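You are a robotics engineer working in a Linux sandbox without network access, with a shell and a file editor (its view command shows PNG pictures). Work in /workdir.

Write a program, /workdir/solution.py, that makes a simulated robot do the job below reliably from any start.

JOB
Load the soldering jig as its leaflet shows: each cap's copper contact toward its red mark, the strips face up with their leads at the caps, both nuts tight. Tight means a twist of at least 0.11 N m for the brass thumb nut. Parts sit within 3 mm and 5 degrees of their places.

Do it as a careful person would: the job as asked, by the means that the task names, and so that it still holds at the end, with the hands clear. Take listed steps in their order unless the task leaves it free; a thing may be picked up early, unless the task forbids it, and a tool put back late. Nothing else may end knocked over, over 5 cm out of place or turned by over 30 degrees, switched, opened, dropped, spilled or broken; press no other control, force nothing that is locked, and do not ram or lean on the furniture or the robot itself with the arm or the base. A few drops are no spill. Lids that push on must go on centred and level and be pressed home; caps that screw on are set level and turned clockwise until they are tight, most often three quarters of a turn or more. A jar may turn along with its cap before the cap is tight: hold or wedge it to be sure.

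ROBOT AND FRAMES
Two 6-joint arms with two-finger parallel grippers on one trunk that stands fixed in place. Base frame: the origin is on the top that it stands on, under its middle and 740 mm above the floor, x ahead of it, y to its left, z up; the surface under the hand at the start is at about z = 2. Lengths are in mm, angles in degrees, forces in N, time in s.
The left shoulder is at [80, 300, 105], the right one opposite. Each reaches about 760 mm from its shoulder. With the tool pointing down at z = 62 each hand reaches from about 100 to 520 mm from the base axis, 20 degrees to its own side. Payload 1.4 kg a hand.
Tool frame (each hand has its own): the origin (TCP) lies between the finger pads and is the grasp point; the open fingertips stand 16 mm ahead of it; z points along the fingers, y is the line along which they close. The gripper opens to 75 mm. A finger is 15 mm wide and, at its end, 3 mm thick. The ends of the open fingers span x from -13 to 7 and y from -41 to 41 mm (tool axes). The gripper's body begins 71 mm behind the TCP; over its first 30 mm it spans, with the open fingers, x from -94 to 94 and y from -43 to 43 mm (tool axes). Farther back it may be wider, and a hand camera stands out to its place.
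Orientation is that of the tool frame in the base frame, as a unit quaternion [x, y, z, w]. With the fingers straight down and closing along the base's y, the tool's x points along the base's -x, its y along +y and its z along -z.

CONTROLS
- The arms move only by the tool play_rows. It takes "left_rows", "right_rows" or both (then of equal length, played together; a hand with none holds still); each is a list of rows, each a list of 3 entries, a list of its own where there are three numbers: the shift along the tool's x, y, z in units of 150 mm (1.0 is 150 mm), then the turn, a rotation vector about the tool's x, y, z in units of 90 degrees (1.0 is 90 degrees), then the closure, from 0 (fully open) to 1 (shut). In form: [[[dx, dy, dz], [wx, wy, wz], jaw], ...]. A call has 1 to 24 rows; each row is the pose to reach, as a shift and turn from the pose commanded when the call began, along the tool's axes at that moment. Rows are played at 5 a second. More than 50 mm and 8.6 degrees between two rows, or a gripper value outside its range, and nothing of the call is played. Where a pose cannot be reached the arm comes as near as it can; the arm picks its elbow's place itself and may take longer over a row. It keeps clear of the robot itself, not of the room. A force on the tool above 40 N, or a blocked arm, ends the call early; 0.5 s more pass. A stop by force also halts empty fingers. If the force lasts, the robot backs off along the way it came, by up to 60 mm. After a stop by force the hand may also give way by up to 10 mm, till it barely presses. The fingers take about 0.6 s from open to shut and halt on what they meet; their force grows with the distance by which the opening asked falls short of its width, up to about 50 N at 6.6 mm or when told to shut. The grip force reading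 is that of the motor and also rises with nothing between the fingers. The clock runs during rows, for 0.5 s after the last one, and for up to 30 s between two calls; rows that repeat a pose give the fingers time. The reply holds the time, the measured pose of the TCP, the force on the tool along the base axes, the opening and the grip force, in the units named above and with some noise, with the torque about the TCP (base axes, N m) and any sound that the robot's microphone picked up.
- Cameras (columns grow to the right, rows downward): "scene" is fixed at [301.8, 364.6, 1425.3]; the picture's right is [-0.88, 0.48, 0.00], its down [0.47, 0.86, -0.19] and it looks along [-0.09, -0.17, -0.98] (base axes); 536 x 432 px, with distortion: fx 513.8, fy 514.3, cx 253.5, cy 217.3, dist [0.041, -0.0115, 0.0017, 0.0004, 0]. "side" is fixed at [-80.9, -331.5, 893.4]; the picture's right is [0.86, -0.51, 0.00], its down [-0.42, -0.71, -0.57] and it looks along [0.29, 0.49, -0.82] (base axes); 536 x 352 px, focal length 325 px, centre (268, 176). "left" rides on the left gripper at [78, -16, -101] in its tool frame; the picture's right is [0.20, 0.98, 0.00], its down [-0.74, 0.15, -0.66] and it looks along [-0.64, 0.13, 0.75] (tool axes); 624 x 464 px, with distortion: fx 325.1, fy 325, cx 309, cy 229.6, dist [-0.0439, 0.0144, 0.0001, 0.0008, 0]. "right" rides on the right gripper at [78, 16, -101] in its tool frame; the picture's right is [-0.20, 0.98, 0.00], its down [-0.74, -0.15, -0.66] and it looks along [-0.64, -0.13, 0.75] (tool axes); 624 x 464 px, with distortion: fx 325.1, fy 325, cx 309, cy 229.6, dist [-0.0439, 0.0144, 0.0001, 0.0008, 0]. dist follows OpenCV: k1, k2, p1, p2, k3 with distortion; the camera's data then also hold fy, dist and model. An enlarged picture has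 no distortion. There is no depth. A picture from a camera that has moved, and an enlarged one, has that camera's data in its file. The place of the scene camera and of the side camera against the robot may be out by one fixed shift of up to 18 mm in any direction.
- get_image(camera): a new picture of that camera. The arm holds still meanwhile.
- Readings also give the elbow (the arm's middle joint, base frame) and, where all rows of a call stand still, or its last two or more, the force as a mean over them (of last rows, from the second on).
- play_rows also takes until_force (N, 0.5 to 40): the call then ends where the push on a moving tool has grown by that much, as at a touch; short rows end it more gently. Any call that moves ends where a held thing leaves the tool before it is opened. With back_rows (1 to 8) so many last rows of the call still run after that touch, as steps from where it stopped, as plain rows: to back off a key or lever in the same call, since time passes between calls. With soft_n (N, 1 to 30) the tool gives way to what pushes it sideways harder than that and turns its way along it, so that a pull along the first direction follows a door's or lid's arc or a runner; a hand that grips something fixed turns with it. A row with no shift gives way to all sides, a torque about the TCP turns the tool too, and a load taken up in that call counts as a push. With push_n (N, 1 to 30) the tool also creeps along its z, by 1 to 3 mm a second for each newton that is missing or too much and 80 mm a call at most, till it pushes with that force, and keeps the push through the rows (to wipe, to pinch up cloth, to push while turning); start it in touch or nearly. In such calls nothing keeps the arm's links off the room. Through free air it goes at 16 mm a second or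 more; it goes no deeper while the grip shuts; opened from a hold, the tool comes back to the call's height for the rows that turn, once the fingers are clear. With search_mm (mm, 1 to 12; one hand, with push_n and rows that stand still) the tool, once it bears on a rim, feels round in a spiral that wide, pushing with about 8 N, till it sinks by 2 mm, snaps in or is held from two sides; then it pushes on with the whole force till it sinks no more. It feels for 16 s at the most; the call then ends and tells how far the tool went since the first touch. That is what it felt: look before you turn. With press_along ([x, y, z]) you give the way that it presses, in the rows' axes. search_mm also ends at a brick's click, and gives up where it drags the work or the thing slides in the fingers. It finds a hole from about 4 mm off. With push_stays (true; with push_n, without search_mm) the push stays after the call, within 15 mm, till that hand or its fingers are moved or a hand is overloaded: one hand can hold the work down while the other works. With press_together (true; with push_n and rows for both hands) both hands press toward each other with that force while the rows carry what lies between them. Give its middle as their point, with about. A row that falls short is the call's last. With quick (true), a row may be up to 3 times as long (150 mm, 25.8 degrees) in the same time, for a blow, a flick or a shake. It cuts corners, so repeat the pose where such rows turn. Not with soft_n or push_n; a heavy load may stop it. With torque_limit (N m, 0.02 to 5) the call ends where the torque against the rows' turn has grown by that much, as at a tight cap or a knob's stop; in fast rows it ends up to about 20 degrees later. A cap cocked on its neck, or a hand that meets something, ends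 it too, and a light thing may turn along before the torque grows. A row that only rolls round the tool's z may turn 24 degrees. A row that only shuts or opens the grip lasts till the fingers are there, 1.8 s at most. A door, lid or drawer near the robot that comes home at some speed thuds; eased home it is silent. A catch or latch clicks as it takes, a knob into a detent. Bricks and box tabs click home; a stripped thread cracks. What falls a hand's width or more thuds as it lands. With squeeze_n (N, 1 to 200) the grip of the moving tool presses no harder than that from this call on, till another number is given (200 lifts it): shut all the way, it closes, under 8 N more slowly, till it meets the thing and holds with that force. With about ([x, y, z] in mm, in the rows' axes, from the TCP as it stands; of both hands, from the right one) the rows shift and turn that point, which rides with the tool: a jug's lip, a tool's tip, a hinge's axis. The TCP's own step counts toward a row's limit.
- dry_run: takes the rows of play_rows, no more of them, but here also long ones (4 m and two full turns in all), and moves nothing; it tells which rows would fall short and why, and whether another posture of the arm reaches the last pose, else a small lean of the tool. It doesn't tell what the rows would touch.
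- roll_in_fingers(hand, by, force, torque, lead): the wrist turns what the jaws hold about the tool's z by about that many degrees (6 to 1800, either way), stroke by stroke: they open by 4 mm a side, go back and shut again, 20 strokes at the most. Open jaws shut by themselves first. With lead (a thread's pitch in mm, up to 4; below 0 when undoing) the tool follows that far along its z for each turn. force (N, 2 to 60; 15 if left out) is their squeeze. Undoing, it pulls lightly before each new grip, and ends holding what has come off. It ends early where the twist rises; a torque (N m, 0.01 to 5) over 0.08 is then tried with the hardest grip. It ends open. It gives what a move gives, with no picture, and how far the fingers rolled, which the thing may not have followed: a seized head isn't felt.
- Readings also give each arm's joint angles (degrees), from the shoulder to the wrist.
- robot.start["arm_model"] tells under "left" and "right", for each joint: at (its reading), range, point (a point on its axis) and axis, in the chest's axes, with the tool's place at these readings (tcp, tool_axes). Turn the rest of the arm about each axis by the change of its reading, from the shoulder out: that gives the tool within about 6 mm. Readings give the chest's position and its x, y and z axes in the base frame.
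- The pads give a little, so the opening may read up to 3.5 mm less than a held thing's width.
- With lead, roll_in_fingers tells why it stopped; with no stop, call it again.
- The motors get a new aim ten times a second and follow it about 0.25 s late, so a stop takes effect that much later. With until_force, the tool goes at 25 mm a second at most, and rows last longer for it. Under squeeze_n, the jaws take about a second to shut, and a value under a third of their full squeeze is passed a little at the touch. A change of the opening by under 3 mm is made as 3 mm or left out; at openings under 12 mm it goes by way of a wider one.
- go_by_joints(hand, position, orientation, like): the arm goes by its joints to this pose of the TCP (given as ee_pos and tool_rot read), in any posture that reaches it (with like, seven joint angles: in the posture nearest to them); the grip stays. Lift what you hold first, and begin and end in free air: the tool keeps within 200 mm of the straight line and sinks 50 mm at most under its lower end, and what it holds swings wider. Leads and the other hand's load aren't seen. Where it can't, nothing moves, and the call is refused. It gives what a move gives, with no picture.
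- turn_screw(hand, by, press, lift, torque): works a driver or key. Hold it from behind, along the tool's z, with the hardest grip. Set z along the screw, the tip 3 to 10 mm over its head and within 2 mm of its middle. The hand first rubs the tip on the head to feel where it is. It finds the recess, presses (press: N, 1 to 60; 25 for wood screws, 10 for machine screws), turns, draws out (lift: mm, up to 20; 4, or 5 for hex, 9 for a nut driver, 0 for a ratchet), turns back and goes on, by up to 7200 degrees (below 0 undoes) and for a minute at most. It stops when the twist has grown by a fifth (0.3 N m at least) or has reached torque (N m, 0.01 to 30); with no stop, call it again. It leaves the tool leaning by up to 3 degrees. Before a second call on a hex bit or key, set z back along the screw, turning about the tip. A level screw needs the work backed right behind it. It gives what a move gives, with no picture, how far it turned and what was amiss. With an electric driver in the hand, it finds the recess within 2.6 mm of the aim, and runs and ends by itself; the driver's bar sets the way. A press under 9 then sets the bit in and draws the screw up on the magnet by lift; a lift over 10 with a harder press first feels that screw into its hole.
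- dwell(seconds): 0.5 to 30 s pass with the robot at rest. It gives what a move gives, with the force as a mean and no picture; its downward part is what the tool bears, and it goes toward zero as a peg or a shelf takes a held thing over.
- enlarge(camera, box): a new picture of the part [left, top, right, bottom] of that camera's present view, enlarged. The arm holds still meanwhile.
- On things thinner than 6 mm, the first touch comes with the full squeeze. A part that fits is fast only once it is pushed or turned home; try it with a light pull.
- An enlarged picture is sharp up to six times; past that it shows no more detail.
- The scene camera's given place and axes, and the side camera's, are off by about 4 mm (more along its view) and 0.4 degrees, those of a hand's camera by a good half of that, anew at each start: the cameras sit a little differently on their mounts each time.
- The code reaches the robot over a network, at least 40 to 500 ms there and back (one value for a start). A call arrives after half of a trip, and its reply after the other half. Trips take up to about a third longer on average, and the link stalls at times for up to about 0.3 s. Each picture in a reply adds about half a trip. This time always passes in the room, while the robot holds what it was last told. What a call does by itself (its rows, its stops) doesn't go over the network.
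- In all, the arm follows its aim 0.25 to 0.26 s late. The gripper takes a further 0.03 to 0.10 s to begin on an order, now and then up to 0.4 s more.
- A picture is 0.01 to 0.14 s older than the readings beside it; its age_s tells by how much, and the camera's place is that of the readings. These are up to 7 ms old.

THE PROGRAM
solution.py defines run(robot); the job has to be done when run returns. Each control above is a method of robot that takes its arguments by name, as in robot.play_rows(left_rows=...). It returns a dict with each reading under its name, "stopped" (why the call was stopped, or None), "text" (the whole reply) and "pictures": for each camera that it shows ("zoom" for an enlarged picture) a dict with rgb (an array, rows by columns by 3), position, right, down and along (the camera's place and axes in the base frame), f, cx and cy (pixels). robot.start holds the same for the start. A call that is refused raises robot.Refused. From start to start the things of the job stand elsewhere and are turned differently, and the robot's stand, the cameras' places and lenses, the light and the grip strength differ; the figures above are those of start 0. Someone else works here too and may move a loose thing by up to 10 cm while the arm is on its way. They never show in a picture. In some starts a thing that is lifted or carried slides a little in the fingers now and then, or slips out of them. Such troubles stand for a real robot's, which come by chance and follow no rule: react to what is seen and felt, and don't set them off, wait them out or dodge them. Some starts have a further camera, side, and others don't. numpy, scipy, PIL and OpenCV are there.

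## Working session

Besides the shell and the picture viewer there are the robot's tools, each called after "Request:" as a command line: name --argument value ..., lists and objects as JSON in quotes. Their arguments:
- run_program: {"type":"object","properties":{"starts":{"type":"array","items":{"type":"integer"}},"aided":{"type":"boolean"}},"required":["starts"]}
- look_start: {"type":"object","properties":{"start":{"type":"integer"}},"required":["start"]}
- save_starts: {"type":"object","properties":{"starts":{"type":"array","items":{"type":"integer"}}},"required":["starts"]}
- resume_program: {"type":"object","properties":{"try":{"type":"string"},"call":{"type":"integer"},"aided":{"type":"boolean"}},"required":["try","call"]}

Start 0 reads:
time: 0.0
left_ee_pos: [399.3, 296.8, 116.1]
left_tool_rot: [-0.004, 1.0, -0.004, 0.003]
left_contact_force: [-0.8, -0.2, -0.4]
left_wrist_torque: [-0.05, -0.04, 0.02]
left_gripper_width: 75.0
left_finger_force: 0.0
left_joint angles: [0.2, 24.5, 0.0, 76.6, 78.4, 89.5, 0.8]
left_elbow: [190.0, 299.1, 344.9]
right_ee_pos: [399.2, -296.4, 130.5]
right_tool_rot: [0.004, 1.0, 0.004, 0.003]
right_contact_force: [-0.3, -0.5, 0.3]
right_wrist_torque: [-0.02, 0.02, -0.04]
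right_gripper_width: 75.0
right_finger_force: 0.1
right_joint angles: [0.3, 24.8, 0.0, 73.0, 81.8, 89.5, 0.8]
right_elbow: [191.1, -298.9, 345.0]
chest position: [0.1, -0.0, 105.1]
chest axes: [[1.0, 0.0, 0.0], [0.0, 1.0, 0.0], [0.0, 0.0, 1.0]]
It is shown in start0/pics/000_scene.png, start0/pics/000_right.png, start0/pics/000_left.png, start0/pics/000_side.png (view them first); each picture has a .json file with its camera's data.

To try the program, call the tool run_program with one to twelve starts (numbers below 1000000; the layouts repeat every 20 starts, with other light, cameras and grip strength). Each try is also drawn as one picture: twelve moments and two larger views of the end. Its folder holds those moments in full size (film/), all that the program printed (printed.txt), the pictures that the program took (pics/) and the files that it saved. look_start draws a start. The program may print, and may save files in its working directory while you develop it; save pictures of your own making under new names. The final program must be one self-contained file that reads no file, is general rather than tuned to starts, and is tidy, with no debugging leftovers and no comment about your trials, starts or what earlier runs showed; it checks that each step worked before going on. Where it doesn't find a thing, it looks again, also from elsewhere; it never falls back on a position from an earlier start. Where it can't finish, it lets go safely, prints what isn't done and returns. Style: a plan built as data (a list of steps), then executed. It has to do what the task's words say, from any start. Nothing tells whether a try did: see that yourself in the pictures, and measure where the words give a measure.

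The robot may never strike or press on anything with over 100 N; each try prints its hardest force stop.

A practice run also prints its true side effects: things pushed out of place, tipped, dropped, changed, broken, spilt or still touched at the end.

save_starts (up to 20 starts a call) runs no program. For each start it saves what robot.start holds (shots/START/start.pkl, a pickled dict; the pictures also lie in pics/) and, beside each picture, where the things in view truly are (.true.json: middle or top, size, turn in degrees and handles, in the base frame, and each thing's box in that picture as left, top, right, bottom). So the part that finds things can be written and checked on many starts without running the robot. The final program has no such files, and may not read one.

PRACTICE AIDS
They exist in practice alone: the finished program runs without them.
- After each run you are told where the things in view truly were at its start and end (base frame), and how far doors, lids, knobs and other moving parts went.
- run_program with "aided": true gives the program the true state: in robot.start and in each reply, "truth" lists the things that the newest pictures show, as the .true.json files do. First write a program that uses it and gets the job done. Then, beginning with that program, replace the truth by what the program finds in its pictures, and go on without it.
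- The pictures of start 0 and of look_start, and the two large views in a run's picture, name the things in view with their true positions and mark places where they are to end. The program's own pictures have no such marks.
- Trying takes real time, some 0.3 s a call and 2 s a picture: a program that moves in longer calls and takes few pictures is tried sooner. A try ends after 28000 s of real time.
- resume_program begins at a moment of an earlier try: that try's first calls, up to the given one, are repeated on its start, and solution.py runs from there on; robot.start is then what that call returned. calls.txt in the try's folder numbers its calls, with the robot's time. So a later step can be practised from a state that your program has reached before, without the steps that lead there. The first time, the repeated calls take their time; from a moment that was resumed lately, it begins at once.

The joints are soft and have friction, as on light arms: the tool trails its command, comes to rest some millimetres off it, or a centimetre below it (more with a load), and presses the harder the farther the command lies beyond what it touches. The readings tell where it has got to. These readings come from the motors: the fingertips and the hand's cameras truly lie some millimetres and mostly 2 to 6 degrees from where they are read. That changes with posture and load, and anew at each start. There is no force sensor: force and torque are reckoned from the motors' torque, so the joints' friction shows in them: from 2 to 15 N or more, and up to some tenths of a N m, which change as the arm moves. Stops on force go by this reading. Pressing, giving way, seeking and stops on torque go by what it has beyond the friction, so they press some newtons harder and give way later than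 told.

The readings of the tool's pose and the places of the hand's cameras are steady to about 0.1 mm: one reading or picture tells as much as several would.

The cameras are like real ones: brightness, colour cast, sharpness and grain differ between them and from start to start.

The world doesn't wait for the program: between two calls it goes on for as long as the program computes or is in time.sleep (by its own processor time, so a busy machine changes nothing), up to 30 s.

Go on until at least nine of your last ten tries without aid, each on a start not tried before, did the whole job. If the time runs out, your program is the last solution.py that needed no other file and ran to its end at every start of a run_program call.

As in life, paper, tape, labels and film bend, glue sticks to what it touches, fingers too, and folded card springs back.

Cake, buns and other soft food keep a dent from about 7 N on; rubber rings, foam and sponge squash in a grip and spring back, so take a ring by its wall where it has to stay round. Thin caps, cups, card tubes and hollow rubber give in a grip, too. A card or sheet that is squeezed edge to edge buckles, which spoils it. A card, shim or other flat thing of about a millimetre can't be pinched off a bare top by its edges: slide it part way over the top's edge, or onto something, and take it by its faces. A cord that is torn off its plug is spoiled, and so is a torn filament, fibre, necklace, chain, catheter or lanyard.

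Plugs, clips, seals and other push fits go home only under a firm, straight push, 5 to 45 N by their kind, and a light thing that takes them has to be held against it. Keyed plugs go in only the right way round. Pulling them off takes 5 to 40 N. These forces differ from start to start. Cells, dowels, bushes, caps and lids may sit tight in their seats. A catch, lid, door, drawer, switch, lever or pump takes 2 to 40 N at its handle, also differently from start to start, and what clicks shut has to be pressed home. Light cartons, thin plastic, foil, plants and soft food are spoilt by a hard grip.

```bash
cd /workdir && ls -laR . | head -50 && cat start0/pics/*.json
```

```text
.:
total 16
drwxr-xr-x  4 agent agent 4096 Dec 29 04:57 .
drwxr-xr-x 22 root  root  4096 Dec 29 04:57 ..
drwxr-xr-x  2 agent agent 4096 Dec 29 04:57 pics
drwxr-xr-x  3 agent agent 4096 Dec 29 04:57 start0

./pics:
total 8
drwxr-xr-x 2 agent agent 4096 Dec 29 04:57 .
drwxr-xr-x 4 agent agent 4096 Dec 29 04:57 ..

./start0:
total 12
drwxr-xr-x 3 agent agent 4096 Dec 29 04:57 .
drwxr-xr-x 4 agent agent 4096 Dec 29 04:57 ..
drwxr-xr-x 2 agent agent 4096 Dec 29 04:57 pics

./start0/pics:
total 1552
drwxr-xr-x 2 agent agent   4096 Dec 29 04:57 .
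drwxr-xr-x 3 agent agent   4096 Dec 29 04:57 ..
-rw-r--r-- 1 agent agent    272 Jan  1  1970 000_left.json
-rw-r--r-- 1 agent agent 436534 Jan  1  1970 000_left.png
-rw-r--r-- 1 agent agent    274 Jan  1  1970 000_right.json
-rw-r--r-- 1 agent agent 394181 Jan  1  1970 000_right.png
-rw-r--r-- 1 agent agent    271 Jan  1  1970 000_scene.json
-rw-r--r-- 1 agent agent 420518 Jan  1  1970 000_scene.png
-rw-r--r-- 1 agent agent    194 Jan  1  1970 000_side.json
-rw-r--r-- 1 agent agent 304350 Jan  1  1970 000_side.png
{"position": [321.6, 280.7, 215.8], "right": [-0.212, 0.9772, -0.011], "down": [0.7327, 0.1664, 0.6598], "along": [0.6467, 0.1317, -0.7513], "f": 325.1, "cx": 309.0, "cy": 229.6, "fy": 325.0, "dist": [-0.0439, 0.0144, 0.0001, 0.0008, 0], "model": "radial", "age_s": 0.023}{"position": [320.4, -280.8, 230.8], "right": [0.2115, 0.9774, 0.0082], "down": [0.7324, -0.164, 0.6608], "along": [0.6472, -0.1337, -0.7505], "f": 325.1, "cx": 309.0, "cy": 229.6, "fy": 325.0, "dist": [-0.0439, 0.0144, 0.0001, 0.0008, 0], "model": "radial", "age_s": 0.049}{"position": [301.8, 364.6, 1425.3], "right": [-0.879, 0.4768, 0.0], "down": [0.4679, 0.8625, -0.1927], "along": [-0.0919, -0.1694, -0.9813], "f": 513.8, "cx": 253.5, "cy": 217.3, "fy": 514.3, "dist": [0.041, -0.0115, 0.0017, 0.0004, 0], "model": "radial", "age_s": 0.04}{"position": [-80.9, -331.5, 893.4], "right": [0.86, -0.5102, 0.0], "down": [-0.4201, -0.7081, -0.5676], "along": [0.2896, 0.4882, -0.8233], "f": 324.8, "cx": 268.0, "cy": 176.0, "age_s": 0.031}
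```

View /workdir/start0/pics/000_scene.png

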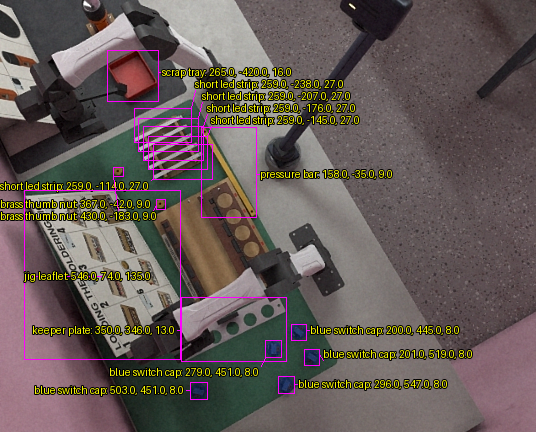

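View /workdir/start0/pics/000_right.png

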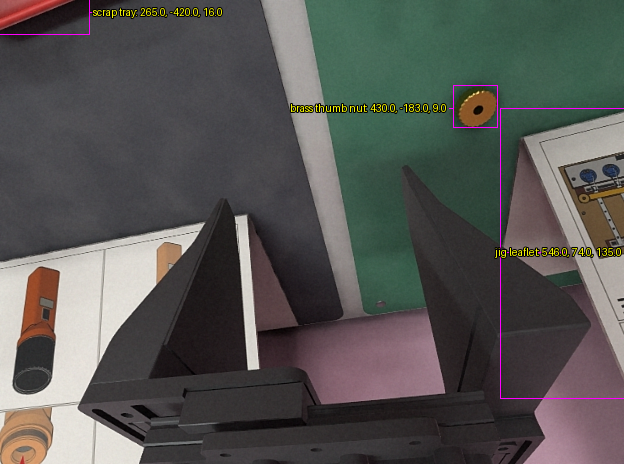

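View /workdir/start0/pics/000_left.png

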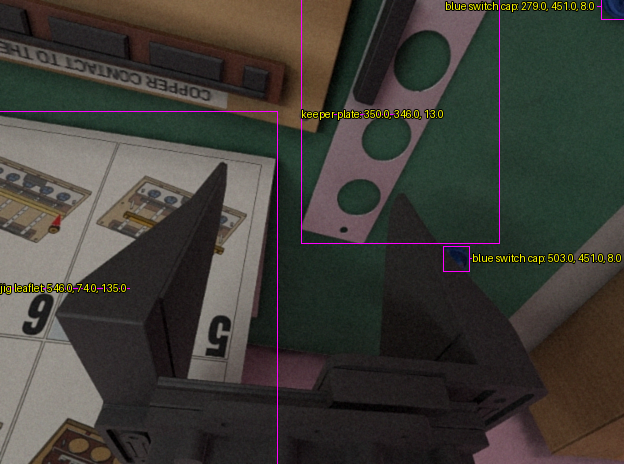

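View /workdir/start0/pics/000_side.png

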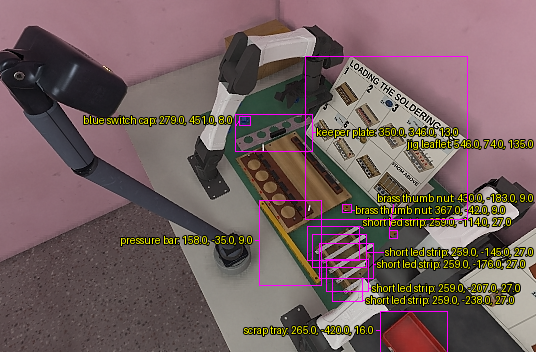

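Request:
save_starts --starts '[0,1,2,3,4,5,6,7,8,9,10,11,12,13,14,15,16,17,18,19]'

```text
shots/0: start.pkl, pics/000_scene.true.json, pics/000_right.true.json, pics/000_left.true.json, pics/000_side.true.json
shots/1: start.pkl, pics/000_scene.true.json, pics/000_right.true.json, pics/000_left.true.json, pics/000_side.true.json
shots/2: start.pkl, pics/000_scene.true.json, pics/000_right.true.json, pics/000_left.true.json, pics/000_side.true.json
shots/3: start.pkl, pics/000_scene.true.json, pics/000_right.true.json, pics/000_left.true.json, pics/000_side.true.json
shots/4: start.pkl, pics/000_scene.true.json, pics/000_right.true.json, pics/000_left.true.json, pics/000_side.true.json
shots/5: start.pkl, pics/000_scene.true.json, pics/000_right.true.json, pics/000_left.true.json, pics/000_side.true.json
shots/6: start.pkl, pics/000_scene.true.json, pics/000_right.true.json, pics/000_left.true.json, pics/000_side.true.json
shots/7: start.pkl, pics/000_scene.true.json, pics/000_right.true.json, pics/000_left.true.json, pics/000_side.true.json
shots/8: start.pkl, pics/000_scene.true.json, pics/000_right.true.json, pics/000_left.true.json, pics/000_side.true.json
shots/9: start.pkl, pics/000_scene.true.json, pics/000_right.true.json, pics/000_left.true.json, pics/000_side.true.json
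shots/10: start.pkl, pics/000_scene.true.json, pics/000_right.true.json, pics/000_left.true.json, pics/000_side.true.json
shots/11: start.pkl, pics/000_scene.true.json, pics/000_right.true.json, pics/000_left.true.json, pics/000_side.true.json
shots/12: start.pkl, pics/000_scene.true.json, pics/000_right.true.json, pics/000_left.true.json, pics/000_side.true.json
shots/13: start.pkl, pics/000_scene.true.json, pics/000_right.true.json, pics/000_left.true.json, pics/000_side.true.json
shots/14: start.pkl, pics/000_scene.true.json, pics/000_right.true.json, pics/000_left.true.json, pics/000_side.true.json
shots/15: start.pkl, pics/000_scene.true.json, pics/000_right.true.json, pics/000_left.true.json, pics/000_side.true.json
shots/16: start.pkl, pics/000_scene.true.json, pics/000_right.true.json, pics/000_left.true.json, pics/000_side.true.json
shots/17: start.pkl, pics/000_scene.true.json, pics/000_right.true.json, pics/000_left.true.json, pics/000_side.true.json
shots/18: start.pkl, pics/000_scene.true.json, pics/000_right.true.json, pics/000_left.true.json, pics/000_side.true.json
shots/19: start.pkl, pics/000_scene.true.json, pics/000_right.true.json, pics/000_left.true.json, pics/000_side.true.json
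```

```bash
cd /workdir && nproc && free -g && python3 -c "import cv2, numpy, scipy, PIL, sys; print(cv2.__version__, numpy.__version__, scipy.__version__, PIL.__version__, sys.version)"; pip list 2>/dev/null | head -50
```

```text
2
               total        used        free      shared  buff/cache   available
Mem:               3           0           3           0           0           3
Swap:              0           0           0
4.12.0 2.3.5 1.16.1 12.3.0 3.13.15 (main, Aug  5 2026, 12:25:43) [GCC 15.3.0]
```

```bash
cd /workdir && ls shots/0 shots/0/pics; cat shots/0/pics/000_scene.true.json; echo; python3 -c "
import pickle
d=pickle.load(open('shots/0/start.pkl','rb'))
for k,v in d.items():
    if k=='pictures':
        print(k,{a:{x:(y.shape if hasattr(y,'shape') else y) for x,y in b.items()} for a,b in v.items()})
    else: print(k,v)
"
```

```text
shots/0:
pics
start.pkl

shots/0/pics:
000_left.json
000_left.png
000_left.true.json
000_right.json
000_right.png
000_right.true.json
000_scene.json
000_scene.png
000_scene.true.json
000_side.json
000_side.png
000_side.true.json
{"time_s": 0.0, "things": [{"name": "blue switch cap", "centre": [200.0, 445.0, 8.0], "size": [42.0, 42.0, 13.0], "yaw": -156.0, "tilt": 0, "foot_top_z": [2.0, 15.0], "box": [291, 324, 306, 340]}, {"name": "short led strip", "centre": [259.0, -114.0, 27.0], "size": [177.0, 22.0, 6.0], "yaw": 180.0, "tilt": 0, "foot_top_z": [24.0, 30.0], "box": [153, 144, 212, 179]}, {"name": "blue switch cap", "centre": [201.0, 519.0, 8.0], "size": [42.0, 42.0, 13.0], "yaw": 29.0, "tilt": 0, "foot_top_z": [2.0, 15.0], "box": [304, 349, 319, 365]}, {"name": "short led strip", "centre": [259.0, -145.0, 27.0], "size": [177.0, 22.0, 6.0], "yaw": 180.0, "tilt": 0, "foot_top_z": [24.0, 30.0], "box": [148, 136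, 207, 169]}, {"name": "blue switch cap", "centre": [279.0, 451.0, 8.0], "size": [42.0, 42.0, 13.0], "yaw": 150.0, "tilt": 0, "foot_top_z": [2.0, 15.0], "box": [265, 340, 281, 357]}, {"name": "short led strip", "centre": [259.0, -176.0, 27.0], "size": [177.0, 22.0, 6.0], "yaw": 180.0, "tilt": 0, "foot_top_z": [24.0, 30.0], "box": [143, 126, 203, 160]}, {"name": "blue switch cap", "centre": [296.0, 547.0, 8.0], "size": [42.0, 42.0, 13.0], "yaw": 127.0, "tilt": 0, "foot_top_z": [2.0, 15.0], "box": [278, 376, 294, 393]}, {"name": "short led strip", "centre": [259.0, -207.0, 27.0], "size": [177.0, 22.0, 6.0], "yaw": 180.0, "tilt": 0, "foot_top_z": [24.0, 30.0], "box": [138, 118, 198, 151]}, {"name": "blue switch cap", "centre": [503.0, 451.0, 8.0], "size": [42.0, 42.0, 13.0], "yaw": 47.0, "tilt": 0, "foot_top_z": [2.0, 15.0], "box": [190, 382, 207, 399]}, {"name": "short led strip", "centre": [259.0, -238.0, 27.0], "size": [177.0, 22.0, 6.0], "yaw": 180.0, "tilt": 0, "foot_top_z": [24.0, 30.0], "box": [134, 108, 191, 142]}, {"name": "keeper plate", "centre": [350.0, 346.0, 13.0], "size": [296.0, 58.0, 21.0], "yaw": -3.0, "tilt": 0, "foot_top_z": [2.0, 23.0], "box": [181, 297, 286, 361]}, {"name": "pressure bar", "centre": [158.0, -35.0, 9.0], "size": [294.0, 14.0, 14.0], "yaw": -88.0, "tilt": 0, "foot_top_z": [2.0, 16.0], "box": [201, 127, 256, 217]}, {"name": "brass thumb nut", "centre": [367.0, -42.0, 9.0], "size": [26.0, 26.0, 13.0], "yaw": -167.0, "tilt": 0, "foot_top_z": [2.0, 15.0], "box": [156, 199, 165, 209]}, {"name": "brass thumb nut", "centre": [430.0, -183.0, 9.0], "size": [26.0, 26.0, 13.0], "yaw": 161.0, "tilt": 0, "foot_top_z": [2.0, 15.0], "box": [113, 167, 123, 176]}, {"name": "scrap tray", "centre": [265.0, -420.0, 16.0], "size": [120.0, 100.0, 28.0], "yaw":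 -87.0, "tilt": 0, "foot_top_z": [2.0, 30.0], "box": [107, 50, 158, 101]}, {"name": "jig leaflet", "centre": [546.0, 74.0, 135.0], "size": [420.0, 193.0, 265.0], "yaw": -86.0, "tilt": 0, "foot_top_z": [2.0, 267.0], "box": [24, 190, 180, 359]}]}
stopped None
text time: 0.0
left_ee_pos: [399.3, 296.8, 116.1]
left_tool_rot: [-0.004, 1.0, -0.004, 0.003]
left_contact_force: [-0.8, -0.2, -0.4]
left_wrist_torque: [-0.05, -0.04, 0.02]
left_gripper_width: 75.0
left_finger_force: 0.0
left_joint angles: [0.2, 24.5, 0.0, 76.6, 78.4, 89.5, 0.8]
left_elbow: [190.0, 299.1, 344.9]
right_ee_pos: [399.2, -296.4, 130.5]
right_tool_rot: [0.004, 1.0, 0.004, 0.003]
right_contact_force: [-0.3, -0.5, 0.3]
right_wrist_torque: [-0.02, 0.02, -0.04]
right_gripper_width: 75.0
right_finger_force: 0.1
right_joint angles: [0.3, 24.8, 0.0, 73.0, 81.8, 89.5, 0.8]
right_elbow: [191.1, -298.9, 345.0]
chest position: [0.1, -0.0, 105.1]
chest axes: [[1.0, 0.0, 0.0], [0.0, 1.0, 0.0], [0.0, 0.0, 1.0]]
time 0.0
left_ee_pos [399.3, 296.8, 116.1]
left_tool_rot [-0.004, 1.0, -0.004, 0.003]
left_contact_force [-0.8, -0.2, -0.4]
left_wrist_torque [-0.05, -0.04, 0.02]
left_gripper_width 75.0
left_finger_force 0.0
left_joint angles [0.2, 24.5, 0.0, 76.6, 78.4, 89.5, 0.8]
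left_elbow [190.0, 299.1, 344.9]
right_ee_pos [399.2, -296.4, 130.5]
right_tool_rot [0.004, 1.0, 0.004, 0.003]
right_contact_force [-0.3, -0.5, 0.3]
right_wrist_torque [-0.02, 0.02, -0.04]
right_gripper_width 75.0
right_finger_force 0.1
right_joint angles [0.3, 24.8, 0.0, 73.0, 81.8, 89.5, 0.8]
right_elbow [191.1, -298.9, 345.0]
chest position [0.1, -0.0, 105.1]
chest axes [[1.0, 0.0, 0.0], [0.0, 1.0, 0.0], [0.0, 0.0, 1.0]]
pictures {'scene': {'position': (3,), 'right': (3,), 'down': (3,), 'along': (3,), 'f': 513.8, 'cx': 253.5, 'cy': 217.3, 'fy': 514.3, 'dist': (5,), 'model': 'radial', 'age_s': 0.04, 'rgb': (432, 536, 3)}, 'right': {'position': (3,), 'right': (3,), 'down': (3,), 'along': (3,), 'f': 325.1, 'cx': 309.0, 'cy': 229.6, 'fy': 325.0, 'dist': (5,), 'model': 'radial', 'age_s': 0.049, 'rgb': (464, 624, 3)}, 'left': {'position': (3,), 'right': (3,), 'down': (3,), 'along': (3,), 'f': 325.1, 'cx': 309.0, 'cy': 229.6, 'fy': 325.0, 'dist': (5,), 'model': 'radial', 'age_s': 0.023, 'rgb': (464, 624, 3)}, 'side': {'position': (3,), 'right': (3,), 'down': (3,), 'along': (3,), 'f': 324.8, 'cx': 268.0, 'cy': 176.0, 'age_s': 0.031, 'rgb': (352, 536, 3)}}
arm_model {'left': {'at': [0.22, 24.55, 0.0, 76.62, 78.43, 89.53, 0.77], 'range': [[-148.0, 173.0], [-88.0, 118.0], [0.0, 0.0], [2.0, 175.0], [-88.0, 88.0], [2.0, 178.0], [-118.0, 118.0]], 'point': [[60.0, 300.0, -40.9], [80.0, 299.9, 0.0], [80.0, 299.9, 0.0], [189.7, 299.5, 240.2], [441.7, 298.5, 251.6], [481.7, 298.4, 177.9], [442.4, 298.2, 142.3]], 'axis': [[0.0, 0.0, -1.0], [0.0038, 1.0, 0.0], [0.0, 0.0, 0.0], [0.0038, 1.0, 0.0], [0.0038, 1.0, 0.0], [1.0, -0.0038, 0.0069], [-0.0069, 0.0083, 0.9999]], 'slides': [False, False, False, False, False, False, False], 'tcp': [399.3, 296.7, 11.0], 'tool_axes': [[-0.9999, -0.0095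, -0.0068], [-0.0095, 0.9999, -0.0083], [0.0069, -0.0083, -0.9999]]}, 'right': {'at': [0.28, 24.8, 0.0, 72.98, 81.81, 89.53, 0.77], 'range': [[-148.0, 173.0], [-88.0, 118.0], [0.0, 0.0], [2.0, 175.0], [-88.0, 88.0], [2.0, 178.0], [-118.0, 118.0]], 'point': [[60.0, -300.0, -40.9], [80.0, -299.9, 0.0], [80.0, -299.9, 0.0], [190.7, -299.3, 239.7], [441.6, -298.1, 266.0], [481.6, -298.0, 192.3], [442.4, -297.9, 156.7]], 'axis': [[0.0, 0.0, 1.0], [-0.0049, 1.0, 0.0], [0.0, 0.0, 0.0], [-0.0049, 1.0, 0.0], [-0.0049, 1.0, 0.0], [-1.0, -0.0049, -0.0073], [0.0072, 0.0083, -0.9999]], 'slides': [False, False, False, False, False, False, False], 'tcp': [399.3, -296.4, 25.4], 'tool_axes': [[-0.9999, 0.0085, -0.0072], [0.0085, 0.9999, 0.0084], [0.0072, 0.0083, -0.9999]]}}
```

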